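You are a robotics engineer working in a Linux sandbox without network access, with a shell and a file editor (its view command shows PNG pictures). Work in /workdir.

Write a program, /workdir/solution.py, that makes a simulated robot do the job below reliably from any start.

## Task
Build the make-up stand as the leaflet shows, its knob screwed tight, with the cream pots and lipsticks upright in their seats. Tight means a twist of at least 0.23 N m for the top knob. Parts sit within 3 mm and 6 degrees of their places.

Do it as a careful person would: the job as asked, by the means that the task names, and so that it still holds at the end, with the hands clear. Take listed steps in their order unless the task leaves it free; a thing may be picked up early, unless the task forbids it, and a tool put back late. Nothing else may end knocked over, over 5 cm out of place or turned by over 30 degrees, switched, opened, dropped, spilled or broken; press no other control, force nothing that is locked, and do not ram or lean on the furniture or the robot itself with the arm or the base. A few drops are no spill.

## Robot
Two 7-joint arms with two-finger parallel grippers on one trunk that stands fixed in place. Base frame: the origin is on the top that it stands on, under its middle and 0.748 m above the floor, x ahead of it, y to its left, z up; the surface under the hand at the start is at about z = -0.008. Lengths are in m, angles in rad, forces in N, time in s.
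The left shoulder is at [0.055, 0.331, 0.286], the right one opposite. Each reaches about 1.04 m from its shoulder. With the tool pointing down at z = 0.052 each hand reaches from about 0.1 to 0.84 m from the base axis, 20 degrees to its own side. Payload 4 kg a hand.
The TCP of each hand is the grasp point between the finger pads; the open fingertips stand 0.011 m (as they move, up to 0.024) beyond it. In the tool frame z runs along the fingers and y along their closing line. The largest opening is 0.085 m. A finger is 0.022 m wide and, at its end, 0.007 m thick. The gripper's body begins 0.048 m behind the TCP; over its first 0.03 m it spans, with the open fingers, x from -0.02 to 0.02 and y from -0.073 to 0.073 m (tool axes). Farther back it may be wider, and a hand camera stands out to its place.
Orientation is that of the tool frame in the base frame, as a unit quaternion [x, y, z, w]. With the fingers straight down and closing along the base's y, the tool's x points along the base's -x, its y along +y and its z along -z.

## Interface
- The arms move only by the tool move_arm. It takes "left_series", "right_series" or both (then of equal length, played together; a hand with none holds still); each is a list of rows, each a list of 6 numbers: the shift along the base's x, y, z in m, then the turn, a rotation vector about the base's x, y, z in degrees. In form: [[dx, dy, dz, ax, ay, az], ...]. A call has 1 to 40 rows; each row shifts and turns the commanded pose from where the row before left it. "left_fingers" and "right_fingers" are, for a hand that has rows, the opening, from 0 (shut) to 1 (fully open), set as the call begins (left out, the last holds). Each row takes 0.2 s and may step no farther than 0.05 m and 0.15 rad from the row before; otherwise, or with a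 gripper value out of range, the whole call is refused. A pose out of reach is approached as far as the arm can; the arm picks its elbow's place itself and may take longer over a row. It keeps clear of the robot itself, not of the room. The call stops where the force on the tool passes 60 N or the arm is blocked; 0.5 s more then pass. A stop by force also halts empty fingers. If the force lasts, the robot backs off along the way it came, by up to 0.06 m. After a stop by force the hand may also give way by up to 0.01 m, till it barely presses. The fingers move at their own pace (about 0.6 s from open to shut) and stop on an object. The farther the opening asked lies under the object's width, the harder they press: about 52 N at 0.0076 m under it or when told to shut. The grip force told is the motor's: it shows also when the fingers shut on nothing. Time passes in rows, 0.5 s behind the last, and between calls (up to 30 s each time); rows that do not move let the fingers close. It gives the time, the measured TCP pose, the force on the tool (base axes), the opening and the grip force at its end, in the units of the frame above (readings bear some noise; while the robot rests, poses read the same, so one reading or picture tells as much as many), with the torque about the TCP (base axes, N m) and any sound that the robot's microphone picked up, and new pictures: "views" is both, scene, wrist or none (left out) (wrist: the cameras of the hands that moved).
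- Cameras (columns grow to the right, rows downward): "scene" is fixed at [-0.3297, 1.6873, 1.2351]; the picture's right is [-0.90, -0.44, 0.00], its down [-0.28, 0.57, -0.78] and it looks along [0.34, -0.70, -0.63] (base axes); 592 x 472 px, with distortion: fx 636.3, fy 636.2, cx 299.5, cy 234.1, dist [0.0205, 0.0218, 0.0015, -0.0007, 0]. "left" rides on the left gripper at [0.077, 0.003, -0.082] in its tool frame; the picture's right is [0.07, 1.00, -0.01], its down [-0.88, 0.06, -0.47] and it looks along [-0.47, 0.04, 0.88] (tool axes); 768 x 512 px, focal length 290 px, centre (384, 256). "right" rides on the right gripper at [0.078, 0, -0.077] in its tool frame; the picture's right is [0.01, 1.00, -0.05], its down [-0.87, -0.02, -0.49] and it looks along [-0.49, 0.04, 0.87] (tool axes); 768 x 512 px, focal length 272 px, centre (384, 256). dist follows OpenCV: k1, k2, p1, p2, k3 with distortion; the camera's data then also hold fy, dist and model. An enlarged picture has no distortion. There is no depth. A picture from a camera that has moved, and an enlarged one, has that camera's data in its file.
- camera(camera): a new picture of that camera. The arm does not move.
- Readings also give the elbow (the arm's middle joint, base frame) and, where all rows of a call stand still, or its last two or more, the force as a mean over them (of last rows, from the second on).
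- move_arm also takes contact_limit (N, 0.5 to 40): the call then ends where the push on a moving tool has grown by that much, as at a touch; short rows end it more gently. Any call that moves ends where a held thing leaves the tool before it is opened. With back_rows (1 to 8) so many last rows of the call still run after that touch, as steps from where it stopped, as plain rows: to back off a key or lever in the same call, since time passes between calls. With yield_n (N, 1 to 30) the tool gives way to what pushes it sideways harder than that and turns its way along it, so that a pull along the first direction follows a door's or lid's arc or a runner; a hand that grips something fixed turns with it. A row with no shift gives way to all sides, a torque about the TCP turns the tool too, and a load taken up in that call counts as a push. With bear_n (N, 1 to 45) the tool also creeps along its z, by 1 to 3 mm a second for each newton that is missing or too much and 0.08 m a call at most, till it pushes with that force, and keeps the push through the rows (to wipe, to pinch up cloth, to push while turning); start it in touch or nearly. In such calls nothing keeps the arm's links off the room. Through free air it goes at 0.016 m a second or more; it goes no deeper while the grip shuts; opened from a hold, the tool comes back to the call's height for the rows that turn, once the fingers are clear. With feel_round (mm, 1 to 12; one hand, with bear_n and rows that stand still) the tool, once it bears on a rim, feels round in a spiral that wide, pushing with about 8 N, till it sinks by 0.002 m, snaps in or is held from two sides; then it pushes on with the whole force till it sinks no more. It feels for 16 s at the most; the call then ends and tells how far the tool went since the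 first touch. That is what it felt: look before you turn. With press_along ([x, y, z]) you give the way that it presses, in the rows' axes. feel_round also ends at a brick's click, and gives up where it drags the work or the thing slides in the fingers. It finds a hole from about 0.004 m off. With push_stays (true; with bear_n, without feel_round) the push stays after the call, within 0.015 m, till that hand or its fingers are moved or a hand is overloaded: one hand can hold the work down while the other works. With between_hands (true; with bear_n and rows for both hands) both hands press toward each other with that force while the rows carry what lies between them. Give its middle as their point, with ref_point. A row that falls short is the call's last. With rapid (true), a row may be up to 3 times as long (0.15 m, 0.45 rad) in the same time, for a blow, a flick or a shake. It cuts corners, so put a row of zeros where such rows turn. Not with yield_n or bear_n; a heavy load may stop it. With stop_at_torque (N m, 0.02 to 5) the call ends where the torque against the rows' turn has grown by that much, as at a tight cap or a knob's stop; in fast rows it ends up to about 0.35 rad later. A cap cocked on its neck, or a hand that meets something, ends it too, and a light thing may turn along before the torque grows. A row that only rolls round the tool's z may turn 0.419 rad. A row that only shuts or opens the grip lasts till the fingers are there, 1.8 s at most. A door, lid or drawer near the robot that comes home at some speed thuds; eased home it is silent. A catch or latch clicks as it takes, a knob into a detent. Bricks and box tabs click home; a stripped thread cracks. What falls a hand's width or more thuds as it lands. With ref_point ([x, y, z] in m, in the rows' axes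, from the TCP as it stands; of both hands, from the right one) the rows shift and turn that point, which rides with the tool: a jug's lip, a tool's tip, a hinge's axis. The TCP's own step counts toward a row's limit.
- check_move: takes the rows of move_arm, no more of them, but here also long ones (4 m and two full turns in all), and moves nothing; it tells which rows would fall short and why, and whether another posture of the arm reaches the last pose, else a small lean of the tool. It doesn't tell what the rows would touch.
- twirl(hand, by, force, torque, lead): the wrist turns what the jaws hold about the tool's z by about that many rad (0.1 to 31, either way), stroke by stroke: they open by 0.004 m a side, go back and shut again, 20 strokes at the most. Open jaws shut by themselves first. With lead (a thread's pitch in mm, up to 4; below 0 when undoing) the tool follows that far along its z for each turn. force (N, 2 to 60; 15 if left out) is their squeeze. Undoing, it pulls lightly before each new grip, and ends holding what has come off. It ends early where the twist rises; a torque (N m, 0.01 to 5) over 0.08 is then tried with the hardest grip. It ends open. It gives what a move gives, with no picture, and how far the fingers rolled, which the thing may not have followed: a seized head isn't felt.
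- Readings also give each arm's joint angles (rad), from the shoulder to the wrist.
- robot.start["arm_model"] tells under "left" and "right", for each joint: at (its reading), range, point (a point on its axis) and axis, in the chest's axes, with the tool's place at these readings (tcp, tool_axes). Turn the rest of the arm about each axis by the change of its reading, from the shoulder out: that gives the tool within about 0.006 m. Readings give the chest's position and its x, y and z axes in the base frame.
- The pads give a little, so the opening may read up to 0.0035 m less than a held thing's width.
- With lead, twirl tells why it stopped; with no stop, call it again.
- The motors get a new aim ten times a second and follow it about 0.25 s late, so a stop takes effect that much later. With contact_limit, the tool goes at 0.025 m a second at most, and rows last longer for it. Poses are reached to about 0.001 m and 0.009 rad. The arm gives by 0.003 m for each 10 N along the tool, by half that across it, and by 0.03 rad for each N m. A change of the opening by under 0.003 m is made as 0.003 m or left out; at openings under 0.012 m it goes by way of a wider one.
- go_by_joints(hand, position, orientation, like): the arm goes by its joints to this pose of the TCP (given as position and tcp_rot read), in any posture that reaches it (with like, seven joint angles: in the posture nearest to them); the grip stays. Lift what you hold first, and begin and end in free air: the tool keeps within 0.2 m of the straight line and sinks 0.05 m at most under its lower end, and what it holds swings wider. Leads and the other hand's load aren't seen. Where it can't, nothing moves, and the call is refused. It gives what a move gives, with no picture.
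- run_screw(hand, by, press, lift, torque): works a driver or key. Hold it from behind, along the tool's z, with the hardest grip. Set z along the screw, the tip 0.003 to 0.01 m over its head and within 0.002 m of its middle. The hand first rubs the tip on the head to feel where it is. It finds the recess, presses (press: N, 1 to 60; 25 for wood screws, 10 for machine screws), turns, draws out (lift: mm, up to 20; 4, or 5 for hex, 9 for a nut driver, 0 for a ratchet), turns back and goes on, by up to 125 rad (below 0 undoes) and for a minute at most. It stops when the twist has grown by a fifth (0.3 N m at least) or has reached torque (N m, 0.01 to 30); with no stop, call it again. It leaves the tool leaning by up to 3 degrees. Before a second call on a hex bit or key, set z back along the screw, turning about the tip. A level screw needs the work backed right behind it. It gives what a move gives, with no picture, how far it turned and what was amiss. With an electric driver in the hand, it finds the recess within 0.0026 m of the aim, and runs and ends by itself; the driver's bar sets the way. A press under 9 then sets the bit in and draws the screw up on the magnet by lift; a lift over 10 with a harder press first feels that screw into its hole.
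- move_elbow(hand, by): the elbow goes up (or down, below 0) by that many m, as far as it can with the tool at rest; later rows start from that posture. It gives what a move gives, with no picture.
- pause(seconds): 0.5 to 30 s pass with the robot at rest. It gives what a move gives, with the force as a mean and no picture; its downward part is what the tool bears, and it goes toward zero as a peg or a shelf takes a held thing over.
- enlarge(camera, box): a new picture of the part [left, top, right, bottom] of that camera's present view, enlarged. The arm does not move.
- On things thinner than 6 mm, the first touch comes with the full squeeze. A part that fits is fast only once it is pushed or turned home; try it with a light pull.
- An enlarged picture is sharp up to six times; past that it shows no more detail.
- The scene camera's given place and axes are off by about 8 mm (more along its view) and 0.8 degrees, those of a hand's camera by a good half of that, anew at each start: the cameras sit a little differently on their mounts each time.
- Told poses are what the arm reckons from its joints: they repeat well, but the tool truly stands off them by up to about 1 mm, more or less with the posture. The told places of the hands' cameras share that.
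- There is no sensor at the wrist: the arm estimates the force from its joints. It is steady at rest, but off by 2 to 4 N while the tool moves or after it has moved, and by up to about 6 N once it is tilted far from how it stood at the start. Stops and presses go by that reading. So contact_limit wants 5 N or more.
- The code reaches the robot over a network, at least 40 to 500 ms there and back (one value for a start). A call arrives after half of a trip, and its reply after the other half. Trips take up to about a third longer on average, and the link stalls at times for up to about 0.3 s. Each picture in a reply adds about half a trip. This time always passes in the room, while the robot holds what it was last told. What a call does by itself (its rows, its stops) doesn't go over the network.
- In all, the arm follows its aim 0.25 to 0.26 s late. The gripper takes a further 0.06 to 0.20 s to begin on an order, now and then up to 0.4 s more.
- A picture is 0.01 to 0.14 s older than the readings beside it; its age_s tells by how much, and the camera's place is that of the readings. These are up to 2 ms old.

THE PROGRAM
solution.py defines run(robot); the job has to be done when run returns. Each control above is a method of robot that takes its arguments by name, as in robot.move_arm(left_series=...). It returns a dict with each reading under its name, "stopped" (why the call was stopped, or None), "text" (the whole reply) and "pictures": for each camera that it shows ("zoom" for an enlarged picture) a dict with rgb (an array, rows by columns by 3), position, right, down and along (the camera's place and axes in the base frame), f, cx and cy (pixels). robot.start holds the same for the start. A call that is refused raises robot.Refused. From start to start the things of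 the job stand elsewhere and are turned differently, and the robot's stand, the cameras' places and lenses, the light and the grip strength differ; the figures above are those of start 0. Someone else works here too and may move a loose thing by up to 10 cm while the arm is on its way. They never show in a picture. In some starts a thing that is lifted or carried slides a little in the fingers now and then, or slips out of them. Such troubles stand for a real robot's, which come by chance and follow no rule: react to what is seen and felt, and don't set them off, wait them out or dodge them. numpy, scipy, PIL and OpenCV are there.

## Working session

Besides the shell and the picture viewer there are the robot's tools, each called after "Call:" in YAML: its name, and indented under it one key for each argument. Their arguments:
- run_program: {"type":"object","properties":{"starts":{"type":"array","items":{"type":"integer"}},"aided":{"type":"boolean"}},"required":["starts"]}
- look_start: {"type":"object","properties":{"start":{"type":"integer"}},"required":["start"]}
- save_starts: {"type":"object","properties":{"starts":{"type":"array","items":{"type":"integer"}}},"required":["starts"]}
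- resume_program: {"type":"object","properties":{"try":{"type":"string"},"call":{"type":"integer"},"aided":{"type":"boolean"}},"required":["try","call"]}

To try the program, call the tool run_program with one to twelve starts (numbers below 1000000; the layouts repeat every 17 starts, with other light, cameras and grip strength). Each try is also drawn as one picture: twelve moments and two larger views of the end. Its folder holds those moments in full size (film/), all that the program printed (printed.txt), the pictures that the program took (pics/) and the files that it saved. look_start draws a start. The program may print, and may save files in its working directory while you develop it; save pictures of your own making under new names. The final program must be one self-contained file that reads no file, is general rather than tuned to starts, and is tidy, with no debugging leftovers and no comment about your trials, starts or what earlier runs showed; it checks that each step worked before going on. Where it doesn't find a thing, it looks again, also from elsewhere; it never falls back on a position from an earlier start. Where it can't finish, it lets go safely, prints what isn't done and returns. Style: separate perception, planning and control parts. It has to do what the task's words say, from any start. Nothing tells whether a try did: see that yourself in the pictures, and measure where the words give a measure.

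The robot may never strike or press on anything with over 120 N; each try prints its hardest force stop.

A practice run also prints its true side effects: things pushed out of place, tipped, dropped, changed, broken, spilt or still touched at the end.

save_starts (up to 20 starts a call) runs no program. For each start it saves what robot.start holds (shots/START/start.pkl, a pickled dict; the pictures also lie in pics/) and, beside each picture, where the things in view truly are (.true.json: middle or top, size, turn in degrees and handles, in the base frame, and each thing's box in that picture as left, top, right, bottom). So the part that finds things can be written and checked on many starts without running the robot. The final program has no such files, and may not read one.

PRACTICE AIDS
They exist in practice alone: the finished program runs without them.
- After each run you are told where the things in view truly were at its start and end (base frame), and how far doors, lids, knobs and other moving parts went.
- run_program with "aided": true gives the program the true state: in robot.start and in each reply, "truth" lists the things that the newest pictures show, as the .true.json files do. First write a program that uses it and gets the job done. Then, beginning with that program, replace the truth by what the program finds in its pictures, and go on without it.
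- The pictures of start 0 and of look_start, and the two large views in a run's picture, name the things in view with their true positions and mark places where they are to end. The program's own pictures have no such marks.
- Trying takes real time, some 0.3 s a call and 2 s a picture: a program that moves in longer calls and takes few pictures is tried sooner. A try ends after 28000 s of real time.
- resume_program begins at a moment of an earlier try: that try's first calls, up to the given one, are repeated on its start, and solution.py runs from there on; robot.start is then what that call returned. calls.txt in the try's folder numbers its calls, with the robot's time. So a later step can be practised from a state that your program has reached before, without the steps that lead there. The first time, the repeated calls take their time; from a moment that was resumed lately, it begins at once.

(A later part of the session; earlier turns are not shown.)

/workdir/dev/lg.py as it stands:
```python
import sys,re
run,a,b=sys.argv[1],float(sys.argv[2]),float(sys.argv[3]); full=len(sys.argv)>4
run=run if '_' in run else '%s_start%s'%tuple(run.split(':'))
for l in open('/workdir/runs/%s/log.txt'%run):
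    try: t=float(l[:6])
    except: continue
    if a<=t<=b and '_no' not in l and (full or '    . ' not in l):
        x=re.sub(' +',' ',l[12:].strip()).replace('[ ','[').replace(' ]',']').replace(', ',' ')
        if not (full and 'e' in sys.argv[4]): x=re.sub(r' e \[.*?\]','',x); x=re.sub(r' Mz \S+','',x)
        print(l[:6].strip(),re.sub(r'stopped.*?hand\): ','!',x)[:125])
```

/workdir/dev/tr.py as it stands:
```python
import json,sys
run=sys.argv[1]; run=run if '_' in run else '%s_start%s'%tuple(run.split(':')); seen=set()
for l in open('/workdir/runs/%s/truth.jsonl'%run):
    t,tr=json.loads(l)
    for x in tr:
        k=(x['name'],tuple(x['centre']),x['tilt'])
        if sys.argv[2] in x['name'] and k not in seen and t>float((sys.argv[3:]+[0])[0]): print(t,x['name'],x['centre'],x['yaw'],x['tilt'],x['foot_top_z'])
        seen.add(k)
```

Call:
run_program:
  starts: [21,22,23,24,25,26]
  aided: true

```text
start 21: the program ran to its end; ended at 1071 s after 736 calls; force stops 0; side effects: none; picture: runs/031_start21/film.png
truly, at the start (base frame, m): stand foot middle [0.311, -0.014, 0.08], turned -73.0 degrees; large tier middle [0.47, 0.3, 0.013], turned -97.0 degrees; small tier middle [0.536, -0.294, 0.013], turned -65.0 degrees; square sleeve middle [0.515, -0.132, 0.035], turned -7.0 degrees; long divider middle [0.38, -0.343, 0.023], turned 159.0 degrees; long divider middle [0.299, 0.284, 0.023], turned -9.0 degrees; long divider middle [0.287, 0.251, 0.023], turned -10.0 degrees; long divider middle [0.305, 0.32, 0.023], turned 171.0 degrees; short divider middle [0.404, -0.276, 0.02], turned -20.0 degrees; short divider middle [0.392, -0.309, 0.02], turned -20.0 degrees; short divider middle [0.289, 0.214, 0.02], turned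 -8.0 degrees; short divider middle [0.359, -0.373, 0.02], turned -21.0 degrees; cream pot middle [0.18, 0.079, 0.017], turned -48.0 degrees; lipstick middle [0.126, 0.127, 0.033], turned 157.0 degrees; cream pot middle [0.499, -0.067, 0.017], turned -179.0 degrees; lipstick middle [0.229, -0.199, 0.033], turned 141.0 degrees
truly, at the end (base frame, m): large tier middle [0.314, -0.017, 0.03], turned -168.0 degrees; small tier middle [0.314, -0.017, 0.134], turned -76.0 degrees; square sleeve middle [0.314, -0.017, 0.082], turned 12.0 degrees; long divider middle [0.302, 0.037, 0.04], turned -78.0 degrees; long divider middle [0.326, -0.071, 0.04], turned -78.0 degrees; long divider middle [0.367, -0.005, 0.04], turned 12.0 degrees; long divider middle [0.26, -0.029, 0.04], turned 12.0 degrees; short divider middle [0.355, -0.006, 0.14], turned 15.0 degrees; short divider middle [0.273, -0.027, 0.14], turned 14.0 degrees; short divider middle [0.304, 0.023, 0.14], turned -76.0 degrees; short divider middle [0.324, -0.058, 0.14], turned -76.0 degrees; cream pot middle [0.264, 0.014, 0.038], turned -52.0 degrees; lipstick middle [0.274, 0.007, 0.159], turned -134.0 degrees; cream pot middle [0.345, 0.032, 0.038], turned -42.0 degrees; lipstick middle [0.338, 0.023, 0.159], turned 156.0 degrees; cream pot middle [0.362, -0.049, 0.038], turned -53.0 degrees
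t 1050 cpu 107 rss 366

start 22: the program ran to its end; ended at 1242 s after 803 calls; force stops 0; side effects: none; picture: runs/031_start22/film.png
truly, at the start (base frame, m): stand foot middle [0.373, 0.157, 0.076], turned -152.0 degrees; large tier middle [0.477, 0.443, 0.007], turned -76.0 degrees; small tier middle [0.456, -0.109, 0.007], turned 178.0 degrees; square sleeve middle [0.162, -0.147, 0.03], turned 87.0 degrees; long divider middle [0.289, 0.497, 0.018], turned -12.0 degrees; long divider middle [0.313, -0.121, 0.018], turned 1.0 degrees; long divider middle [0.273, 0.426, 0.018], turned -15.0 degrees; long divider middle [0.312, -0.193, 0.018], turned 1.0 degrees; short divider middle [0.313, -0.085, 0.014], turned -1.0 degrees; short divider middle [0.312, -0.157, 0.014], turned 179.0 degrees; short divider middle [0.276, 0.462, 0.014], turned 165.0 degrees; short divider middle [0.259, 0.392, 0.014], turned -15.0 degrees; cream pot middle [0.225, -0.004, 0.011], turned -87.0 degrees; lipstick middle [0.21, -0.05, 0.028], turned 83.0 degrees; cream pot middle [0.194, 0.199, 0.011], turned -106.0 degrees; lipstick middle [0.115, -0.104, 0.028], turned 99.0 degrees
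truly, at the end (base frame, m): large tier middle [0.367, 0.119, 0.025], turned -94.0 degrees; small tier middle [0.367, 0.119, 0.131], turned 175.0 degrees; square sleeve middle [0.367, 0.118, 0.078], turned -5.0 degrees; long divider middle [0.312, 0.123, 0.035], turned 176.0 degrees; long divider middle [0.371, 0.174, 0.035], turned 86.0 degrees; long divider middle [0.364, 0.063, 0.035], turned -94.0 degrees; long divider middle [0.422, 0.115, 0.035], turned -4.0 degrees; short divider middle [0.363, 0.076, 0.137], turned 85.0 degrees; short divider middle [0.325, 0.122, 0.137], turned 175.0 degrees; short divider middle [0.41, 0.115, 0.137], turned 175.0 degrees; short divider middle [0.371, 0.161, 0.137], turned -95.0 degrees; cream pot middle [0.412, 0.157, 0.033], turned 70.0 degrees; lipstick middle [0.398, 0.082, 0.156], turned 103.0 degrees; cream pot middle [0.328, 0.164, 0.033], turned -25.0 degrees; lipstick middle [0.337, 0.155, 0.156], turned 162.0 degrees; cream pot middle [0.323, 0.081, 0.033], turned 155.0 degrees
Trying again: the long divider needs another grip than it seemed to.
Trying again: the long divider needs another grip than it seemed to.
t 1227 cpu 105 rss 365

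start 23: the program ran to its end; ended at 1289 s after 814 calls; force stops 0; side effects: none; picture: runs/031_start23/film.png
truly, at the start (base frame, m): stand foot middle [0.313, -0.161, 0.077], turned 120.0 degrees; large tier middle [0.69, -0.314, 0.009], turned -52.0 degrees; small tier middle [0.278, 0.145, 0.009], turned -128.0 degrees; square sleeve middle [0.327, -0.37, 0.031], turned 80.0 degrees; long divider middle [0.097, 0.058, 0.02], turned 46.0 degrees; long divider middle [0.124, 0.034, 0.02], turned 48.0 degrees; long divider middle [0.153, 0.014, 0.02], turned 47.0 degrees; long divider middle [0.431, -0.355, 0.02], turned 9.0 degrees; short divider middle [0.171, -0.02, 0.016], turned 47.0 degrees; short divider middle [0.441, -0.389, 0.016], turned 8.0 degrees; short divider middle [0.446, -0.425, 0.016], turned 8.0 degrees; short divider middle [0.448, -0.461, 0.016], turned 10.0 degrees; cream pot middle [0.517, -0.194, 0.013], turned -176.0 degrees; lipstick middle [0.194, -0.21, 0.03], turned 110.0 degrees; cream pot middle [0.356, -0.009, 0.013], turned 158.0 degrees; lipstick middle [0.526, -0.133, 0.03], turned -29.0 degrees
truly, at the end (base frame, m): large tier middle [0.314, -0.16, 0.027], turned 27.0 degrees; small tier middle [0.315, -0.16, 0.131], turned 116.0 degrees; square sleeve middle [0.315, -0.16, 0.079], turned 26.0 degrees; long divider middle [0.339, -0.209, 0.037], turned -63.0 degrees; long divider middle [0.364, -0.135, 0.037], turned 26.0 degrees; long divider middle [0.265, -0.185, 0.037], turned 27.0 degrees; long divider middle [0.289, -0.11, 0.037], turned 117.0 degrees; short divider middle [0.278, -0.179, 0.137], turned 26.0 degrees; short divider middle [0.296, -0.122, 0.137], turned 116.0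 degrees; short divider middle [0.334, -0.198, 0.137], turned -64.0 degrees; short divider middle [0.354, -0.141, 0.137], turned 26.0 degrees; cream pot middle [0.296, -0.215, 0.035], turned -137.0 degrees; lipstick middle [0.33, -0.117, 0.156], turned 137.0 degrees; cream pot middle [0.259, -0.142, 0.035], turned 124.0 degrees; lipstick middle [0.271, -0.146, 0.156], turned -72.0 degrees; cream pot middle [0.369, -0.178, 0.035], turned -97.0 degrees
Trying again: the short divider needs another grip than it seemed to.
Trying again: the short divider needs another grip than it seemed to.
Trying again: the short divider needs another grip than it seemed to.
Trying again: the short divider needs another grip than it seemed to.
t 1272 cpu 120 rss 439

start 24: the program ran to its end; ended at 725 s after 451 calls; force stops 0; side effects: mu jar0 broken; mu jar0 was dropped, not set down; picture: runs/031_start24/film.png
truly, at the start (base frame, m): stand foot middle [0.433, 0.1, 0.079], turned -73.0 degrees; large tier middle [0.52, 0.312, 0.01], turned -108.0 degrees; small tier middle [0.46, -0.275, 0.01], turned -100.0 degrees; square sleeve middle [0.527, 0.031, 0.033], turned -161.0 degrees; long divider middle [0.254, 0.254, 0.021], turned 9.0 degrees; long divider middle [0.269, 0.22, 0.021], turned 10.0 degrees; long divider middle [0.265, 0.182, 0.021], turned 9.0 degrees; long divider middle [0.27, 0.147, 0.021], turned 9.0 degrees; short divider middle [0.308, -0.179, 0.017], turned -16.0 degrees; short divider middle [0.298, -0.214, 0.017], turned -16.0 degrees; short divider middle [0.281, -0.247, 0.017], turned -14.0 degrees; short divider middle [0.278, -0.284, 0.017], turned -16.0 degrees; cream pot middle [0.444, -0.05, 0.014], turned 159.0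 degrees; lipstick middle [0.26, -0.078, 0.031], turned 60.0 degrees; cream pot middle [0.49, -0.157, 0.014], turned -57.0 degrees; lipstick middle [0.209, -0.047, 0.031], turned -112.0 degrees
truly, at the end (base frame, m): stand foot middle [0.38, 0.0, 0.079], turned -91.0 degrees; large tier middle [0.381, 0.0, 0.028], turned 179.0 degrees; small tier middle [0.46, -0.275, 0.01], turned -100.0 degrees; square sleeve middle [0.527, 0.031, 0.033], turned -161.0 degrees; long divider middle [0.325, 0.001, 0.038], turned 179.0 degrees; long divider middle [0.379, -0.056, 0.038], turned -91.0 degrees; long divider middle [0.382, 0.056, 0.038], turned 89.0 degrees; long divider middle [0.437, -0.002, 0.038], turned -1.0 degrees; short divider middle [0.308, -0.179, 0.017], turned -16.0 degrees; short divider middle [0.298, -0.214, 0.017], turned -16.0 degrees; short divider middle [0.281, -0.247, 0.017], turned -14.0 degrees; short divider middle [0.278, -0.284, 0.017], turned -16.0 degrees; cream pot middle [0.261, 0.751, 0.006], turned 148.0 degrees; lipstick middle [0.26, -0.078, 0.031], turned 60.0 degrees; cream pot middle [0.34, 0.043, 0.036], turned -17.0 degrees; lipstick middle [0.209, -0.047, 0.031], turned -112.0 degrees
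Trying again: the pot slipped out of the fingers.
Trying again: no hand has room to move the pot.
Trying again: no hand has room to move the pot.
Trying again: no hand has room to move the pot.
Trying again: no hand has room to move the pot.
Trying again: no hand has room to move the pot.
Trying again: no hand has room to move the pot.
Trying again: no hand has room to move the pot.
Not done: 1 x pot, 1 x sleeve, 1 x small tier, 4 x short divider, 1 x knob, 4 x lipstick, tightening the knob
t 725 cpu 136 rss 421

start 25: the program ran to its end; ended at 1333 s after 833 calls; force stops 0; side effects: none; picture: runs/031_start25/film.png
truly, at the start (base frame, m): stand foot middle [0.412, 0.388, 0.073], turned 119.0 degrees; large tier middle [0.527, 0.75, 0.008], turned -86.0 degrees; small tier middle [0.454, 0.146, 0.008], turned -120.0 degrees; square sleeve middle [0.358, 0.521, 0.029], turned 101.0 degrees; long divider middle [0.279, 0.837, 0.018], turned 33.0 degrees; long divider middle [0.297, 0.808, 0.018], turned 33.0 degrees; long divider middle [0.316, 0.78, 0.018], turned 33.0 degrees; long divider middle [0.335, 0.751, 0.018], turned 33.0 degrees; short divider middle [0.175, 0.226, 0.014], turned 27.0 degrees; short divider middle [0.191, 0.196, 0.014], turned 27.0 degrees; short divider middle [0.206, 0.165, 0.014], turned 27.0 degrees; short divider middle [0.221, 0.135, 0.014], turned 27.0 degrees; cream pot middle [0.183, 0.526, 0.012], turned -38.0 degrees; lipstick middle [0.154, 0.409, 0.028], turned 19.0 degrees; cream pot middle [0.261, 0.322, 0.012], turned -106.0 degrees; lipstick middle [0.21, 0.477, 0.028], turned -4.0 degrees
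truly, at the end (base frame, m): large tier middle [0.414, 0.388, 0.025], turned -65.0 degrees; small tier middle [0.414, 0.388, 0.124], turned -65.0 degrees; square sleeve middle [0.414, 0.388, 0.075], turned 115.0 degrees; long divider middle [0.461, 0.41, 0.034], turned -155.0 degrees; long divider middle [0.367, 0.366, 0.034], turned 25.0 degrees; long divider middle [0.436, 0.341, 0.034], turned -65.0 degrees; long divider middle [0.391, 0.435, 0.034], turned 115.0 degrees; short divider middle [0.43, 0.351, 0.13], turned -65.0 degrees; short divider middle [0.377, 0.371, 0.13], turned 25.0 degrees; short divider middle [0.45, 0.405, 0.13], turned -155.0 degrees; short divider middle [0.396, 0.425, 0.13], turned 115.0 degrees; cream pot middle [0.466, 0.369, 0.032], turned -160.0 degrees; lipstick middle [0.398, 0.347, 0.148], turned 92.0 degrees; cream pot middle [0.433, 0.44, 0.032], turned 27.0 degrees; lipstick middle [0.372, 0.404, 0.148], turned -15.0 degrees; cream pot middle [0.362, 0.407, 0.032], turned -12.0 degrees
Trying again: the long divider does not sit well.
Trying again: the short divider needs another grip than it seemed to.
Trying again: the short divider needs another grip than it seemed to.
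Trying again: the short divider needs another grip than it seemed to.
Trying again: the short divider needs another grip than it seemed to.
Trying again: no hand has room to move the lipstick.
Trying again: no hand has room to move the lipstick.
Trying again: no hand has room to move the lipstick.
Trying again: no hand has room to move the lipstick.
Trying again: no hand has room to move the lipstick.
t 1317 cpu 120 rss 399

start 26: the program ran to its end; ended at 1584 s after 905 calls; force stops 0; side effects: none; picture: runs/031_start26/film.png
truly, at the start (base frame, m): stand foot middle [0.33, 0.122, 0.068], turned -58.0 degrees; large tier middle [0.477, 0.322, 0.004], turned -96.0 degrees; small tier middle [0.369, -0.307, 0.004], turned -66.0 degrees; square sleeve middle [0.136, -0.216, 0.025], turned 114.0 degrees; long divider middle [0.219, -0.236, 0.015], turned -7.0 degrees; long divider middle [0.207, -0.269, 0.015], turned 174.0 degrees; long divider middle [0.323, 0.315, 0.015], turned 2.0 degrees; long divider middle [0.199, -0.335, 0.015], turned -7.0 degrees; short divider middle [0.311, 0.382, 0.011], turned 1.0 degrees; short divider middle [0.321, 0.349, 0.011], turned -179.0 degrees; short divider middle [0.21, -0.303, 0.011], turned -8.0 degrees; short divider middle [0.324, 0.281, 0.011], turned 1.0 degrees; cream pot middle [0.135, -0.124, 0.008], turned -33.0 degrees; lipstick middle [0.267, -0.079, 0.024], turned 70.0 degrees; cream pot middle [0.415, -0.082, 0.008], turned -11.0 degrees; lipstick middle [0.191, 0.176, 0.024], turned -2.0 degrees
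truly, at the end (base frame, m): large tier middle [0.33, 0.12, 0.021], turned -151.0 degrees; small tier middle [0.331, 0.121, 0.12], turned -61.0 degrees; square sleeve middle [0.33, 0.121, 0.07], turned 119.0 degrees; long divider middle [0.305, 0.165, 0.03], turned 119.0 degrees; long divider middle [0.375, 0.145, 0.03], turned -151.0 degrees; long divider middle [0.285, 0.094, 0.03], turned -151.0 degrees; long divider middle [0.355, 0.076, 0.03], turned -61.0 degrees; short divider middle [0.35, 0.087, 0.125], turned 119.0 degrees; short divider middle [0.296, 0.102, 0.125], turned -151.0 degrees; short divider middle [0.312, 0.156, 0.125], turned 118.0 degrees; short divider middle [0.365, 0.14, 0.125], turned 29.0 degrees; cream pot middle [0.345, 0.173, 0.029], turned 42.0 degrees; lipstick middle [0.318, 0.079, 0.143], turned 77.0 degrees; cream pot middle [0.382, 0.106, 0.029], turned 51.0 degrees; lipstick middle [0.343, 0.164, 0.143], turned 6.0 degrees; cream pot middle [0.277, 0.136, 0.029], turned 18.0 degrees
Trying again: the short divider slipped out of the fingers.
Trying again: the short divider slipped out of the fingers.
Trying again: the short divider slipped out of the fingers.
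Trying again: the short divider slipped out of the fingers.
Trying again: no hand has room to move the lipstick.
Trying again: no hand has room to move the lipstick.
Trying again: no hand has room to move the lipstick.
Trying again: no hand has room to move the lipstick.
Trying again: no hand has room to move the lipstick.
Trying again: no hand has room to move the lipstick.
Trying again: no hand has room to move the lipstick.
Not done: 1 x lipstick
t 1584 cpu 189 rss 365
```

```bash
cd /workdir; for s in 22 23 24 25 26; do echo == $s; grep -n "TROUBLE\|SET DOWN\|SHOVE" runs/031_start$s/log.txt | cut -c1-140; done
```

```text
== 22
128: 224.5  49.6 SET DOWN right foot [ 0.36   0.12  -0.009]
282: 429.0  62.2 TROUBLE the long divider needs another grip than it seemed to
292: 451.9  66.0 TROUBLE the long divider needs another grip than it seemed to
== 23
480: 701.7  89.6 TROUBLE the short divider needs another grip than it seemed to
559: 790.8  96.1 TROUBLE the short divider needs another grip than it seemed to
568: 806.3  99.0 TROUBLE the short divider needs another grip than it seemed to
611: 864.3 104.5 TROUBLE the short divider needs another grip than it seemed to
== 24
121: 222.8  59.8 SET DOWN left pot [ 0.22  -0.15  -0.005]
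143: 250.1  60.8 SET DOWN left foot [ 0.38   0.    -0.005]
331: 493.8  73.6 TROUBLE the pot slipped out of the fingers
461: 703.8 130.9 TROUBLE no hand has room to move the pot
463: 706.2 131.7 TROUBLE no hand has room to move the pot
465: 708.6 132.7 TROUBLE no hand has room to move the pot
467: 711.0 133.5 TROUBLE no hand has room to move the pot
469: 713.3 134.4 TROUBLE no hand has room to move the pot
471: 716.5 135.2 TROUBLE no hand has room to move the pot
473: 721.1 136.2 TROUBLE no hand has room to move the pot
== 25
259: 432.3  65.9 TROUBLE the long divider does not sit well
509: 736.8  84.2 TROUBLE the short divider needs another grip than it seemed to
520: 757.3  85.7 TROUBLE the short divider needs another grip than it seemed to
591: 853.2  94.1 TROUBLE the short divider needs another grip than it seemed to
635: 914.9  99.9 TROUBLE the short divider needs another grip than it seemed to
855:1277.1 115.3 TROUBLE no hand has room to move the lipstick
856:1277.1 116.1 TROUBLE no hand has room to move the lipstick
857:1277.1 116.9 TROUBLE no hand has room to move the lipstick
858:1277.1 117.7 TROUBLE no hand has room to move the lipstick
859:1277.1 118.5 TROUBLE no hand has room to move the lipstick
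== 26
575: 794.0 119.3 TROUBLE the short divider slipped out of the fingers
672: 943.9 128.4 TROUBLE the short divider slipped out of the fingers
701: 995.4 143.5 SET DOWN left short divider [ 0.506  0.36  -0.008]
705:1001.5 143.6 TROUBLE the short divider slipped out of the fingers
733:1055.3 154.2 SET DOWN left short divider [ 0.4   -0.164  0.017]
735:1058.3 154.5 TROUBLE the short divider slipped out of the fingers
768:1122.8 165.4 SET DOWN right short divider [ 0.446 -0.09   0.017]
1004:1568.9 182.9 TROUBLE no hand has room to move the lipstick
1005:1568.9 183.7 TROUBLE no hand has room to move the lipstick
1006:1568.9 184.5 TROUBLE no hand has room to move the lipstick
1007:1568.9 185.2 TROUBLE no hand has room to move the lipstick
1008:1568.9 186.0 TROUBLE no hand has room to move the lipstick
1009:1568.9 187.5 TROUBLE no hand has room to move the lipstick
1010:1568.9 189.0 TROUBLE no hand has room to move the lipstick
```

```bash
cd /workdir; cat src/i_arm.py
```

```text
# =====================================================================================
# Control: one arm with its gripper and camera
# =====================================================================================

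class Trouble(Exception):
    """A step did not go as planned."""


class NoRoute(Trouble):
    """No way is free for an arm."""


class Refusal(Trouble):
    """The robot has refused a call."""


class Dropped(Trouble):
    """A part has fallen, somewhere below where it was thought to be."""

    def __init__(self, thing, how):
        super().__init__(f"the {thing.kind} {how}")
        self.thing = thing


class Arm:
    """load is the thing that the hand holds, with its pose in the tool's frame, and hold is the way it is held."""

    FULL_WIDTH = 0.085
    FREE_BOX = (166, 0, 602, 290)  # the part of the picture beyond the fingers

    def __init__(self, robot, name):
        start = robot.start
        self.robot, self.name = robot, name
        self.kinematics = Kinematics(start["arm_model"][name], pose(start["chest position"], np.array(start["chest axes"]).T))
        self.load = self.hold = self.palette = self.way_out = None
        self._read(start)
        self.rest = self.joints
        self.first_view = View(start["pictures"][name])
        self.mount, self.correction = inverse(self.pose) @ self.first_view.told, pose()

    def _read(self, reply):
        def reading(name):
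            return reply[f"{self.name}_{name}"]

        self.pose = pose(reading("position"), Rotation.from_quat(reading("tcp_rot")).as_matrix())
        self.joints = self.kinematics.follow([reading("joint angles")], self.pose[None], 2)[0][0]
        self.width, self.squeeze, self.twist = reading("width"), reading("gripper_force"), reading("moment")[2]
        self.stopped = reply["stopped"]
        trace(self, reply)  #dev
        if self.load and (self.squeeze < 0.5 or self.width < max(self.hold.width - 4 * MM, MM)):
            lost, self.load = self.held, None
            raise Dropped(lost, "slipped out of the fingers")

    @property
    def held(self):
        return self.load.at(self.pose @ self.load.pose)

    def balls(self):
        """The hand as it is now, with its load."""
        return np.vstack([hand_balls(self.width)] + ([thing_balls(self.load)] if self.load else []))

    def _order(self, control, **arguments):
        try:
            reply = control(**arguments)
        except self.robot.Refused as refusal:
            raise Refusal(f"the {self.name} arm refused to move: {refusal}") from None
        self._read(reply)

    def _rows(self, rows, opening=None, **limits):
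        if opening is not None:
            limits[f"{self.name}_fingers"] = float(np.clip(opening / self.FULL_WIDTH, 0, 1))
        rows = np.array(rows) / np.repeat([1, DEG], 3)
        self._order(self.robot.move_arm, **{f"{self.name}_series": rows.tolist()}, **limits)

    def _rows_through(self, targets, step):
        rows = []
        for start, end in zip([self.pose, *targets], targets):
            count = max(math.ceil((gap(start, end) / [step, 0.12]).max()), 1)
            rows += [difference(end, start) / count] * count
        return rows

    def _check_arrival(self, target):
        if self.stopped or (gap(self.pose, target) > [0.006, 0.04]).any():
            raise Trouble(f"the {self.name} arm did not get where it was sent: {self.stopped or 'out of reach'}")

    def move(self, *targets, opening=None):
        """Moves the tool in straight lines through the poses. It goes on if the load has only slid in the fingers."""
        self._rows(self._rows_through(targets, 0.025 if self.load else 0.04), opening)
        if "left the tool" in (self.stopped or ""):
            self._rows(self._rows_through(targets[-1:], 0.025))
        self._check_arrival(targets[-1])

    def rise_to(self, height, opening=None):
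        """Goes straight up to a height, as far as the arm can."""
        self._rows(self._rows_through([raised(self.pose, max(height - self.pose[2, 3], 0))], 0.04), opening)

    def feel(self, target, force=8):
        """Moves towards a pose till the tool meets that much force. Returns how far it stopped short."""
        self._rows(self._rows_through([target], 0.02), contact_limit=force)
        return gap(self.pose, target)[0]

    def swing(self, joints):
        """Turns all joints evenly to a posture. Where the robot will not, it goes by halves, and at last by rows."""
        legs = np.linspace(self.joints, joints, math.ceil((np.abs(joints - self.joints) / np.r_[[1.1] * 6, 3.3]).max() + 1e-9) + 1)
        for start, like in zip(legs, legs[1:]):
            way = self.kinematics.forward(np.linspace(start, like, 5)[1:])[0]
            try:
                self._order(self.robot.go_by_joints, hand=self.name, position=way[-1][:3, 3].tolist(), like=like.tolist(),
                            orientation=Rotation.from_matrix(way[-1][:3, :3]).as_quat().tolist())
            except Refusal:
                note("REFUSED", start, like, __import__("sys").exc_info()[1])  #dev
                if np.abs(like - start).max() > 0.4:
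                    self.swing((start + like) / 2)
                    self.swing(like)
                else:
                    self.move(*way)
            self._check_arrival(way[-1])

    def travel(self, route):
        """Goes up to the route and along it."""
        first = self.kinematics.forward(route[0][None])[0][0]
        if gap(first, self.pose)[0] > 0.01:
            self.move(first)
        for before, joints in zip(route, route[1:]):
            if joints is not before:
                self.swing(joints)

    def open_to(self, opening):
        self._rows([np.zeros(6)], opening)

    def grip(self, width):
        """Grips a sturdy thing hard, and tells whether it has the expected width."""
        self.open_to(width - 0.008)
        return self.squeeze > 5 and -min(3.5 * MM, width - MM) < self.width - width < 2.5 * MM

    def grip_gently(self, width):
        """Shuts a little farther each time till the fingers just bear on a fragile thing, and tells whether they do."""
        for under in np.arange(0.8, 2.7, 0.33) * MM:
            if self.width < width + 2 * MM:
                self.open_to(width + 4 * MM)
            self.open_to(width - under)
            if self.squeeze >= 1.7:
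                return True
        return False

    def roll(self, angle, step, sink=0.0, **limits):
        """Turns the upright tool clockwise, as seen from above, by step in each row."""
        count = max(math.ceil(abs(angle) / step - 1e-6), 1)
        self._rows([np.array([0, 0, -sink, 0, 0, -angle]) / count] * count, **limits)

    def room_to_roll(self):
        """How far the wrist can still turn the upright tool clockwise."""
        low, high = self.kinematics.limits[6]
        return self.joints[6] - low if self.kinematics.forward(self.joints[None])[2][0, 6, 2] > 0 else high - self.joints[6]

    def inch_round(self, twist):
        """Turns on in small steps till two readings show the twist, and tells whether they did."""
        readings = 0
        for _ in range(min(14, int(self.room_to_roll() / 0.06) - 2)):
            self.roll(0.06, 0.03)
            readings += self.twist >= twist
            if readings == 2:
                return True
        return False

    def _view(self, picture, of_load=False):
        view = View(picture, self.correction, self.outlook(self.pose).screens[:1 if of_load else None])
        if self.palette:
            view.masks = self.palette.masks(view)
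        return view

    def outlook(self, tool):
        """A view without a picture of its own, which tells what the camera would have before it at a tool pose."""
        view = copy.copy(self.first_view)
        view.camera = tool @ self.mount @ self.correction
        view.screens = [Thing("hand", hand_shape(self.width, MM), tool)]
        view.screens += [self.load.at(tool @ self.load.pose)] if self.load else []
        return view

    def look(self, points, margin=0.012, of_load=False):
        """An enlarged view of the points and of a margin round them."""
        outlook = self.outlook(self.pose)
        pixels, border = outlook.project(points), margin / outlook.pixel_size(points.mean(0))
        low = np.clip(pixels.min(0) - border, 0, outlook.size - 64)
        high = np.clip(pixels.max(0) + border, low + 64, outlook.size)
        reply = self.robot.enlarge(camera=self.name, box=np.r_[low, high].astype(int).tolist())
        return self._view(reply["pictures"]["zoom"], of_load)

    def wide_view(self):
        return self._view(self.robot.camera(camera=self.name)["pictures"][self.name])

    def overview(self):
        """The whole picture, and an enlarged one of what lies beyond the fingers."""
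        return [self.wide_view(), self._view(self.robot.enlarge(camera=self.name, box=list(self.FREE_BOX))["pictures"]["zoom"])]
```

```bash
cd /workdir; cat src/h_plan.py
```

```text
# =====================================================================================
# Planning: grasps, transfers, views and the building site
# =====================================================================================

HOVER = 0.07  # how far above a grip the hand stops to look
LOOKING_WIDTH = 0.014  # an opening at which the fingers hide little
STRADDLING_WIDTH, STRADDLING_WAY = 0.016, 0.035  # the opening at which, and the way by which, they go over a divider


class Hold:
    """A way to grip a part: tool poses in its frame, one for each lean, that take the fingers down to a point.

    The point is given for the part at the pose rest. From there the fingers go on by plunge, perhaps to the table.
    """

    def __init__(self, lowest, yaw, width, leans, beyond=8 * MM, cost=0.0, rest=np.eye(4), plunge=0.0):
        leans = np.array(leans) * DEG
        self.width, self.opening, self.plunge = width, max(width + 0.008, LOOKING_WIDTH), plunge
        self.costs = cost + leans ** 2
        pads = [pose(lowest + UP * (beyond * math.cos(lean) + 0.011 * abs(math.sin(lean))), tool_axes(yaw, lean)) for lean in leans]
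        self.grasps = inverse(rest) @ pads @ pose(UP * (beyond - finger_reach(width)))

    def withdrawn(self, tool, thing, by):
        """A tool that grips a thing, drawn up in the plane of its pads till the fingertips are that far from it."""
        way = unit(UP - tool[:3, 1] * tool[2, 1])
        tips = apply(tool, [(side, 0, finger_reach(self.width)) for side in (-0.011, 0.011)])
        return shifted(tool, way * ((thing.corners @ way).max() - (tips @ way).min() + by))


def holds(thing, u):
    """The ways to grip a part."""
    kind, shape = thing.kind, thing.shape

    def up_to(lean):
        return range(-lean, lean + 1, 10)

    def by_top(depth, lean, axes=UPRIGHT, **more):
        _, width, height = np.ptp(shape.corners @ axes.T, axis=0)
        return Hold(UP * max(height - depth * u, 4 * MM), 0, width, up_to(lean), rest=shape.resting(axes), **more)

    if kind == "foot":
        return [Hold(UP * (POST_TOP - 25) * u, 0, 2 * shape.solids[1].half[1], up_to(40))]
    if "tier" in kind:
        rim, lowest, small = shape.radius - TIER_WALL * u / 2, TIER_FLOOR * u + 2.5 * MM, kind == "small tier"
        ways = [Hold(heading(turn * DEG) * rim + UP * lowest, (turn + side) * DEG, TIER_WALL * u, up_to(10 if small else 20), beyond=4 * MM)
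                for turn in (17, 73) for side in (-90, 90)]
        return ways + [Hold(UP * (HUB_TOP - 8.3) * u, 0, 2 * HUB_HALF * u, up_to(10), beyond=3 * MM, cost=3)] * small
    if "divider" in kind:
        usual = by_top(18 if kind == "long divider" else 16, 40, beyond=6 * MM)
        others = [by_top(16, 50, axes, cost=0.5) for axes in (ON_SIDE, ON_HEAD)] + [by_top(0, 50, ON_FACE, cost=0.5, plunge=3.7 * MM)]
    else:
        usual = by_top({"pot": 24, "knob": 17, "lipstick": 26, "sleeve": 18}[kind], 50, beyond=7 * MM)
        others = [by_top(30, 50, axes, cost=0.5) for axes in (ON_SIDE, ON_HEAD)] + [by_top(shape.half[0] / u + 4, 50, ON_SIDE, cost=1.5)]
    return [usual] + others * thing.tipped


def viewing_poses(mount, point, leans, ranges, yaws=range(0, 360, 30)):
    """Tool poses that show a point in the part of the picture that the fingers leave free. Lean 0 looks straight down."""
    aside = 10 * DEG
    sight = np.array([-math.sin(aside), 0, math.cos(aside)])
    return np.array([pose(point, tool_axes(yaw * DEG, lean * DEG - aside)) @ pose(-mount[:3, 3] - distance * sight)
                     for yaw in yaws for lean in leans for distance in ranges])


def resting_poses(shape, axes, spot):
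    """The poses in which a part may be put down on a spot with these axes, turned in any way."""
    span = 360 // (shape.symmetry or 8) if axes is UPRIGHT else 360
    return [upright(*spot, yaw * DEG) @ shape.resting(axes) for yaw in range(0, span, 45)]


Option = namedtuple("Option", "cost arm tool joints")
Transfer = namedtuple("Transfer", "cost arm thing hold grasp joints")
NO_TRANSFER = Transfer(np.inf, *[None] * 5)


def by_cost(choices):
    """Those of the choices that are possible, the cheapest first."""
    return sorted((choice for choice in choices if choice.cost < np.inf), key=lambda choice: choice.cost)


def effort(joints, others):
    return 0.3 * np.abs(joints - others).max(-1)


class Planner:
    """Chooses arms, grasps and postures. One arm works at a time while the other rests out of its way.

    variety is how much chance adds to the costs, so that what has failed is not done again in just the same way.
    It also lets the fingers go into tighter places.
    """

    def __init__(self, arms):
        self.arms, self.variety, self.chance = arms, 0.0, np.random.default_rng(0)
        self.trunk = MAST + [(arm.kinematics.shoulder * [1, 1, 0], arm.kinematics.shoulder, 0.062) for arm in arms]

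    def space(self, scene, but=None):
        return Space(scene.room, [thing for thing in scene.things() if thing is not but], self.trunk)

    def other(self, arm):
        return self.arms[arm is self.arms[0]]

    def reach(self, arm, space, balls, other_joints=None):
        other = self.other(arm)
        rods = arm_rods(other.kinematics, other.rest if other_joints is None else other_joints)
        return Reach(arm.kinematics, space.with_rods(rods), balls)

    def start_cost(self, arm, joints):
        """What it takes to get an arm to these postures, and the other one out of its way."""
        other = self.other(arm)
        return effort(joints, arm.joints) + effort(other.joints, other.rest) + self.variety * self.chance.random(joints.shape[:-1])

    def options(self, arm, space, tools, balls, rise=0.0, least=MM):
        """An option for each tool pose, of endless cost if the arm cannot take it."""
        joints, costs = self.reach(arm, space, balls).postures(tools, rise, least)
        return [Option(cost, arm, *rest) for cost, *rest in zip(costs + self.start_cost(arm, joints), tools, joints)]

    def rests(self, arm, space):
        """Options for an arm to wait high up, drawn in and turned outward."""
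        shoulder = arm.kinematics.shoulder
        sides = [(side * DEG, yaw * DEG) for side in range(-90, 91, 30) for yaw in (-90, 0, 90)]
        tools = np.array([pose(shoulder + heading(side) * 0.28 + UP * 0.17, tool_axes(side + yaw)) for side, yaw in sides])
        joints, costs = self.reach(arm, space, hand_balls(0.06), self.other(arm).joints).postures(tools, least=0.025)
        costs += [abs(side - math.copysign(1, shoulder[1])) + 0.1 * abs(yaw) for side, yaw in sides]
        return by_cost(Option(cost, arm, *rest) for cost, *rest in zip(costs, tools, joints))

    def looks(self, space, point, leans, ranges, arms):
        """Options to look at a point with an empty hand."""
        return by_cost(option for arm in arms for option in self.options(
            arm, space, viewing_poses(arm.mount, point, leans, ranges), hand_balls(LOOKING_WIDTH), least=0.025))

    def side_looks(self, scene, holder):
        """Options for the other hand to look at a load along the line in which the fingers close on it."""
        arm, held = self.other(holder), holder.held
        space = self.space(scene).with_rods(arm_rods(holder.kinematics, holder.joints))
        screens, options = scene.near(held) + holder.outlook(holder.pose).screens[:1], []
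        for option in self.looks(space, held.middle, (35, 50, 65), (0.25, 0.35, 0.45), [arm]):
            view = arm.outlook(option.tool)
            worth = abs(unit(held.middle - view.eye) @ holder.pose[:3, 1]) * in_sight(held.corners, view, screens).mean()
            options.append(option._replace(cost=option.cost + 6 * crowding(worth, 0.15, 0.9)))
        return by_cost(options)

    def overviews(self, scene, interest, visited, radius):
        """For each spot not yet visited that is within radius of one of interest, the options to look down on it."""
        spots = np.mgrid[0:0.9:0.05, -1:1.05:0.05].reshape(2, -1).T
        apart, away = (np.min([np.full(len(spots), np.inf)] + [norm(spots - point[:2]) for point in points], axis=0)
                       for points in (visited, interest))
        costs = away + sum(0.3 * norm(spots - point) for point in visited[-1:])
        space, inside = self.space(scene), np.array([cv2.pointPolygonTest(scene.room.border, tuple(spot), True) for spot in spots])
        for index in sorted(np.flatnonzero((apart > 0.13) & (away < radius) & (inside > 0.13)), key=costs.__getitem__):
            arms = [arm for arm in self.arms if norm(spots[index] - arm.kinematics.shoulder[:2]) < 0.75]
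            yield self.looks(space, np.r_[spots[index], scene.room.level], [0], [0.53, 0.44], [arm for arm in arms if not arm.load] or arms)

    def grips(self, arm, space, hold, frame, symmetry, rise):
        """Postures and costs for gripping a part at a pose, indexed by the hold's lean and by the part's like turns."""
        tools = frame @ like_turns(symmetry) @ hold.grasps[:, None]
        least = MM * (1 - min(2 * self.variety, 2.5))
        joints, costs = self.reach(arm, space, hand_balls(hold.opening)).postures(tools.reshape(-1, 4, 4), rise, least)
        slope = 2 * crowding(1 - np.abs(tools[..., 2, 1]), 0.1, 0.85)
        return joints.reshape(*tools.shape[:2], 7), costs.reshape(tools.shape[:2]) + slope

    def transfers(self, scene, things, goals, rise):
        """For each of the things, the best transfer to each of the goals."""
        table, placings = [[NO_TRANSFER] * len(goals) for _ in things], {}
        for row, thing in zip(table, things):
            space, symmetry = self.space(scene, but=thing), thing.shape.symmetry
            for arm, hold in itertools.product(self.arms, holds(thing, scene.unit)):
                picks, pick_costs = self.grips(arm, space, hold, thing.pose, symmetry, HOVER)
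                pick_costs = pick_costs + hold.costs[:, None] + self.start_cost(arm, picks)
                for column, goal in enumerate(goals if pick_costs.min() < np.inf else []):
                    key = arm, hold.grasps.tobytes(), column
                    if key not in placings:
                        placings[key] = self.grips(arm, space, hold, goal, symmetry, rise)
                    puts, put_costs = placings[key]
                    costs = pick_costs[:, :, None] + put_costs[:, None] + effort(picks[:, :, None], puts[:, None])
                    lean, turn, _ = np.unravel_index(costs.argmin(), costs.shape)
                    if costs.min() < row[column].cost:
                        grasp = like_turns(symmetry)[turn] @ hold.grasps[lean]
                        row[column] = Transfer(costs.min(), arm, thing, hold, grasp, picks[lean, turn])
        return table

    def can_grip(self, scene, transfer):
        """Whether the grip of a transfer is possible with its thing where that is now."""
        tool, balls = transfer.thing.pose @ transfer.grasp, hand_balls(transfer.hold.opening)
        return bool(by_cost(self.options(transfer.arm, self.space(scene, but=transfer.thing), tool[None], balls, least=-3 * MM)))

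    def pairings(self, scene, places):
        """Loose parts matched to places of one step, as (transfer, place), the cheapest first."""
        things = scene.stock(places[0].kind)
        goals = [scene.goal(place) for place in places]
        table = self.transfers(scene, things, goals, max(places[0].entry + 0.03, HOVER))
        costs = np.reshape([[min(transfer.cost, 99) for transfer in row] for row in table], (len(things), len(places)))
        pairs = [(table[row][column], places[column]) for row, column in zip(*linear_sum_assignment(costs))]
        return sorted((pair for pair in pairs if pair[0].cost < np.inf), key=lambda pair: pair[0].cost)

    def free_spots(self, scene, radius, near):
        """Spots among the kit with bare table to a radius round them, the nearest to a point first."""
        level, space = scene.room.level, self.space(scene)
        spots = np.mgrid[0.16:0.66:0.03, -0.75:0.76:0.03, level:level + 1].reshape(3, -1).T
        ring = [0.6 * radius * heading(turn * 45 * DEG) for turn in range(8)]
        spots = spots[space.top_within(spots[:, None] + ring, 0.35 * radius + 0.03).max(1) < level + 0.004]
        away = norm(spots - scene.stand[:3, 3]) - radius
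        spots = spots[(away > scene.shapes["large tier"].radius + 0.05) & (away < 0.4)]
        awkward = np.min([np.abs(norm((spots - arm.kinematics.shoulder)[:, :2]) - 0.45) for arm in self.arms], axis=0)
        chosen = [near]
        for spot in spots[np.argsort(norm((spots - near)[:, :2]) + 2 * np.maximum(awkward - 0.08, 0))]:
            chosen += [spot] if all(norm(spot - other) > 0.08 for other in chosen) else []
        return chosen[1:13]

    def staging(self, scene, things, places=()):
        """A transfer of one of the things to a free spot, and that goal; or None.

        From there it can be taken to one of the places. Failing that, a tipped thing is set as upright as it can be.
        """
        for thing in things:
            without = scene.supposing(loose=[other for other in scene.loose if other is not thing])
            spots, makeshifts = self.free_spots(scene, thing.shape.radius, thing.middle), []
            for axes in [UPRIGHT] + [ON_SIDE, ON_FACE] * thing.tipped:
                for spot in spots:
                    goals, ends = resting_poses(thing.shape, axes, spot), [scene.goal(place) for place in places]
                    ends += [] if axes is UPRIGHT else resting_poses(thing.shape, UPRIGHT, spot)
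                    moves = [move for move in zip(self.transfers(scene, [thing], goals, HOVER)[0], goals) if move[0].cost < np.inf]
                    onward = self.transfers(without, [thing.at(goal) for _, goal in moves], ends, HOVER)
                    costs = [move[0].cost + min((transfer.cost for transfer in row), default=0) for move, row in zip(moves, onward)]
                    if min(costs, default=np.inf) < np.inf:
                        return moves[np.argmin(costs)]
                    makeshifts += moves * thing.tipped
                if makeshifts:
                    return min(makeshifts, key=lambda move: move[0].cost)
        return None

    def shove(self, scene, thing):
        """Options for shut fingers to come down behind or on a thing, and a shift that slides it into the open; or None."""
        space, core, balls = self.space(scene, but=thing), apply(thing.pose, thing.shape.core), hand_balls(0.0)

        def room(shifts):
            return min((other.distance(core + np.reshape(shifts, (-1, 1, 3))).min() for other in scene.near(thing)), default=1)

        choices = []
        for turn in np.radians(range(0, 360, 15)):
            shifts = np.linspace(0, 0.06, 7)[:, None] * heading(turn)
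            if room(shifts) < min(room(shifts[0]), 0) - MM:
                continue
            behind, aside, below = ((thing.corners - thing.middle) @ rot_z(turn)).min(0)
            gain = self.grippable(scene.supposing(loose=[other for other in scene.loose if other is not thing]),
                                  thing.at(shifted(thing.pose, shifts[5]))) + 20 * min(room(shifts[5]), 0.05)
            for ahead, side in itertools.product((behind - 0.016, -0.2 * behind, -0.6 * behind), (0, 0.6, -0.6)):
                lowest = thing.middle + rot_z(turn) @ [ahead, side * aside, below + 1.5 * MM]
                tools = np.vstack([Hold(lowest, turn + yaw * DEG, 0.0, (-30, 0, 30), beyond=0).grasps for yaw in range(0, 360, 90)])
                tools = tools[np.all([space.hand_clearance(shifted(tools, shift), balls) > 0 for shift in shifts], axis=0)]
                if len(tools) and (ahead < 0 or norm((core - lowest)[:, :2]).min() < 8 * MM):
                    options = by_cost(option._replace(cost=option.cost + norm(option.tool[:2, 2])) for arm in self.arms
                                      for option in self.options(arm, space, tools, balls, HOVER, 0))
                    choices += [(option.cost + abs(side) - 2 * gain, options, shifts[-1]) for option in options[:1]]
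        return min(choices, key=lambda choice: choice[0])[1:] if choices else None

    def screwing(self, scene):
        """Options for one hand to straddle a long divider and for the other to turn the knob, or None."""
        knob = scene.part_at(scene.knob_place)
        hold = holds(knob, scene.unit)[0]
        space, choices = self.space(scene.supposing(filled=[place for place in scene.filled if not place.proud])), []
        for turner in self.arms:
            tools = knob.pose @ like_turns(0) @ hold.grasps[hold.costs.argmin()]
            turning = by_cost(self.options(turner, space, tools, hand_balls(hold.opening), HOVER))
            if not turning or space.hand_clearance(tools, hand_balls(hold.opening)).min() < MM:
                continue
            start = min(turning, key=lambda option: abs(option.joints[6]) + option.cost)
            axis = start.tool[:3, 3] + np.outer([0.05, 0.11, 0.17, 0.3], UP)
            swept = space.with_rods([(axis[0], axis[1], 0.08), (axis[2], axis[3], 0.125)])
            tools = np.array([scene.part_at(place).pose @ pose(np.array([30, 0, 33]) * scene.unit, tool_axes(side, lean * math.cos(side)))
                              @ pose(-0.017 * UP) for place in scene.filled if place.kind == "long divider"
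                              for side in (0, math.pi) for lean in np.radians([40, 50, 60, 70])])
            holder = self.other(turner)
            joints, costs = self.reach(holder, swept, hand_balls(STRADDLING_WIDTH), start.joints).postures(
                tools @ pose(-STRADDLING_WAY * UP), 0.04)
            reached = holder.kinematics.follow(joints, tools)[1]
            choices += [(option.cost + start.cost, option, start) for option in by_cost(
                Option(cost, holder, *rest) for cost, *rest in zip(np.where(reached, costs, np.inf), tools, joints))]
        return min(choices, key=lambda choice: choice[0])[1:] if choices else None

    @staticmethod
    def in_the_way(scene, stand):
        """The loose things that have to go before the stand can be built at a pose."""
        def gap_to(thing):
            return norm((thing.corners - stand[:3, 3])[:, :2]).min()

        radii = {"large tier": scene.shapes["foot"].radius, "foot": -1}
        return [thing for thing in scene.loose + scene.racks if
                gap_to(thing) < radii.get(thing.kind, scene.shapes["large tier"].radius) + 0.012]

    def extra_moves(self, scene, stand, most):
        """How many moves beyond the leaflet's it takes to build the stand at a pose, if fewer than most."""
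        cleared = self.in_the_way(scene, stand)
        extra = len(cleared)
        scene = scene.supposing(stand=stand, filled=scene.steps[0],
                                loose=[thing for thing in scene.loose if thing not in cleared and thing.kind != "foot"])
        for places in scene.steps[1:]:
            kind, served = places[0].kind, [place for _, place in self.pairings(scene, places)]
            extra += (len(scene.stock(kind)) - len(served)) * (3 if "divider" in kind else 1.2)
            scene = scene.supposing(filled=scene.filled + places, loose=[thing for thing in scene.loose if thing.kind != kind])
            if extra >= most or not all(self.grippable(scene, scene.part_at(place)) for place in places if place not in served) or \
                    (places[0].proud and not self.screwing(scene)):
                note("site fails at", kind, extra, len(served))  #dev
                return np.inf
        return extra

    def grippable(self, scene, thing):
        space = self.space(scene, but=thing)
        return any(self.grips(arm, space, hold, thing.pose, thing.shape.symmetry, HOVER)[1].min() < np.inf
                   for arm in self.arms for hold in holds(thing, scene.unit))

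    def hindrances(self, scene, things):
        """The loose parts next to those of the things that cannot be gripped for such parts, the nearest first."""
        hemmed_in = [thing for thing in things if not self.grippable(scene, thing) and self.grippable(scene.supposing(loose=[]), thing)]
        return [other for thing in hemmed_in for other in sorted(scene.near(thing), key=lambda other: other.distance(thing.corners).min())
                if other in scene.loose]

    def site(self, scene, foot):
        """The pose at which to build the stand: where the foot is, unless another saves work."""
        def clutter(stand):
            return sum(1 if thing.shape.radius < 0.025 else 99 for thing in self.in_the_way(scene, stand))

        best = foot.pose
        least = self.extra_moves(scene, best, 20) if clutter(best) < 20 else np.inf
        if least <= 1:
            return best
        level = scene.room.level
        spots = np.mgrid[0.24:0.55:0.02, -0.5:0.51:0.02, level:level + 1].reshape(3, -1).T
        spots = spots[self.space(scene.supposing(loose=[], racks=[])).top_within(spots, 0.09) < level + 0.004]
        strain = np.max([np.abs(norm((spots - arm.kinematics.shoulder)[:, :2]) - 0.46) for arm in self.arms], axis=0)
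        ranks = np.array([clutter(pose(spot)) for spot in spots]) + 10 * strain + norm(spots - foot.pose[:3, 3])
        tried = []
        for spot in spots[[index for index in np.argsort(ranks) if ranks[index] < 20]]:
            if len(tried) >= 10 or any(norm(spot - other) < 0.05 for other in tried) or clutter(pose(spot)) + 1 >= least:
                continue
            tried.append(spot)
            cleared = self.in_the_way(scene, pose(spot))
            bare = scene.supposing(loose=[thing for thing in scene.loose if thing not in cleared])
            for stand in (upright(*spot, yaw * DEG) for yaw in (0, 45)):
                if clutter(stand) + 1 < least and self.transfers(bare, [foot], [stand], HOVER)[0][0].cost < np.inf:
                    extra = 1 + self.extra_moves(scene, stand, min(least - 1, 20))
                    note("site", spot, yaw_of(stand), extra)  #dev
                    best, least = (stand, extra) if extra < least else (best, least)
        return best
```

```bash
cd /workdir; python dev/lg.py 031:24 465 496 fe; python dev/tr.py 031:24 pot 400
```

```text
468.2 . l [319.1 -0.5 225.6] e [0.5 -0.6 0.6] F [-1.0 0.8 0.7] w 14.0 g 0.1 Mz 0.13
472.0 . l [219.2 -152.5 223.3] e [0.5 -0.3 -0.3] F [-0.2 -0.5 1.1] w 14.0 g 0.1 Mz -0.22
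473.4 . l [218.5 -151.8 103.6] e [0.2 0.2 -0.3] F [-0.1 0.4 0.5] w 14.0 g 0.1 Mz 0.01
474.6 . l [218.5 -152.6 103.4] e [0.2 -0.6 -0.5] F [-0.1 -0.1 1.0] w 50.8 g 0.0 Mz -0.22
474.6 FIT 057 find pot q 1.00 w 0.99 n 356 [-0.9 -0.4 1.2 0.1 -0.1 -0.1]
477.0 . l [217. -151.9 67.5] e [-0.7 0.1 -0.2] F [-0.5 0.6 1.9] w 50.8 g 0.0 Mz -0.16
477.0 FIT 058 find pot q 0.99 w 0.98 n 355 [0.2 0.3 0.9 0.1 -0.1 -0.1]
478.3 . l [218.6 -152.6 60.3] e [-0.2 -0.2 -0.1] F [-0.5 0.3 1.6] w 50.8 g 0.2 Mz -0.08
480.1 . l [218.2 -152.9 33.5] e [-0.1 -0.8 0.4] F [-0.1 0.3 -0.4] w 50.8 g 0.0 Mz -0.07
481.2 . l [218.4 -151.7 32.9] e [0.1 0.4 -0.2] F [0.2 -1.6 0.1] w 42.1 g 1.7 Mz -0.01
482.6 . l [217.9 -152. 73.1] e [-0.4 0.1 0.] F [-0.5 -0.1 -1.0] w 42.1 g 0.5 Mz -0.23
482.6 INSERT left pot 9
484.7 . l [217.6 -151.7 233.2] e [-0.7 0.4 0.1] F [0.1 1.4 -1.1] w 42.1 g 1.1 Mz -0.23
487.7 . l [424. -45.2 254.2] e [0.2 -0.1 0.4] F [-1.0 -1.0 -1.8] w 42.1 g 1.0 Mz -0.16
489.8 . l [424.2 -45.3 94.2] e [0.6 -0.3 0.8] F [-0.8 -0.2 -1.0] w 42.1 g 0.9 Mz -0.05
489.8 FIT 059 held pot q 1.00 w 1.00 n 272 [0.6 0.1 0.3 0.1 0.1 0.]
489.8 FIT 060 stand large tier q 0.86 w 0.80 n 732 [-0.3 0.6 -0.3 0. 0. -0.2]
491.7 . l [422.8 -44.7 74.6] e [0.7 -0.4 0.2] F [-0.9 -0.2 -0.5] w 42.1 g 0.8 Mz -0.11
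492.6 . l [422.7 -44.6 66.9] e [0.8 -0.3 -0.1] F [-1.4 0.1 0.5] w 42.1 g 0.6 Mz -0.05
493.8 . l [422.5 -44.8 55.6] e [0.6 -0.4 0.9] F [-0.9 0.8 2.4] w 42.1 g 0.3 Mz 0.00
493.8 TROUBLE the pot slipped out of the fingers
495.4 . l [422.3 -44.2 214.9] e [0.4 0.2 0.2] F [0.1 0.4 -0.8] w 42.1 g 1.2 Mz -0.20
499.3 cream pot [0.328, 0.026, 0.351] -153.0 23 [0.322, 0.381]
502.9 cream pot [0.328, 0.026, 0.212] -152.0 23 [0.182, 0.241]
508.5 cream pot [0.398, -0.023, 0.322] -152.0 23 [0.293, 0.351]
512.3 cream pot [0.218, -0.101, 0.412] 178.0 23 [0.383, 0.442]
521.7 cream pot [0.177, -0.197, 0.412] 118.0 23 [0.383, 0.441]
528.5 cream pot [0.177, 0.003, 0.412] 118.0 23 [0.383, 0.442]
535.9 cream pot [0.277, 0.153, 0.412] 118.0 22 [0.383, 0.441]
544.5 cream pot [0.377, 0.303, 0.322] 118.0 23 [0.293, 0.352]
554.4 cream pot [0.427, 0.453, 0.322] 118.0 23 [0.293, 0.352]
564.7 cream pot [0.497, 0.559, 0.323] 148.0 23 [0.294, 0.352]
578.0 cream pot [0.597, 0.477, 0.412] -152.0 23 [0.383, 0.441]
590.8 cream pot [0.201, 0.573, 0.434] -64.0 13 [0.409, 0.459]
606.3 cream pot [0.261, 0.751, 0.006] 148.0 90 [-0.025, 0.036]
640.2 cream pot [0.34, 0.043, 0.036] -17.0 0 [0.017, 0.056]
```

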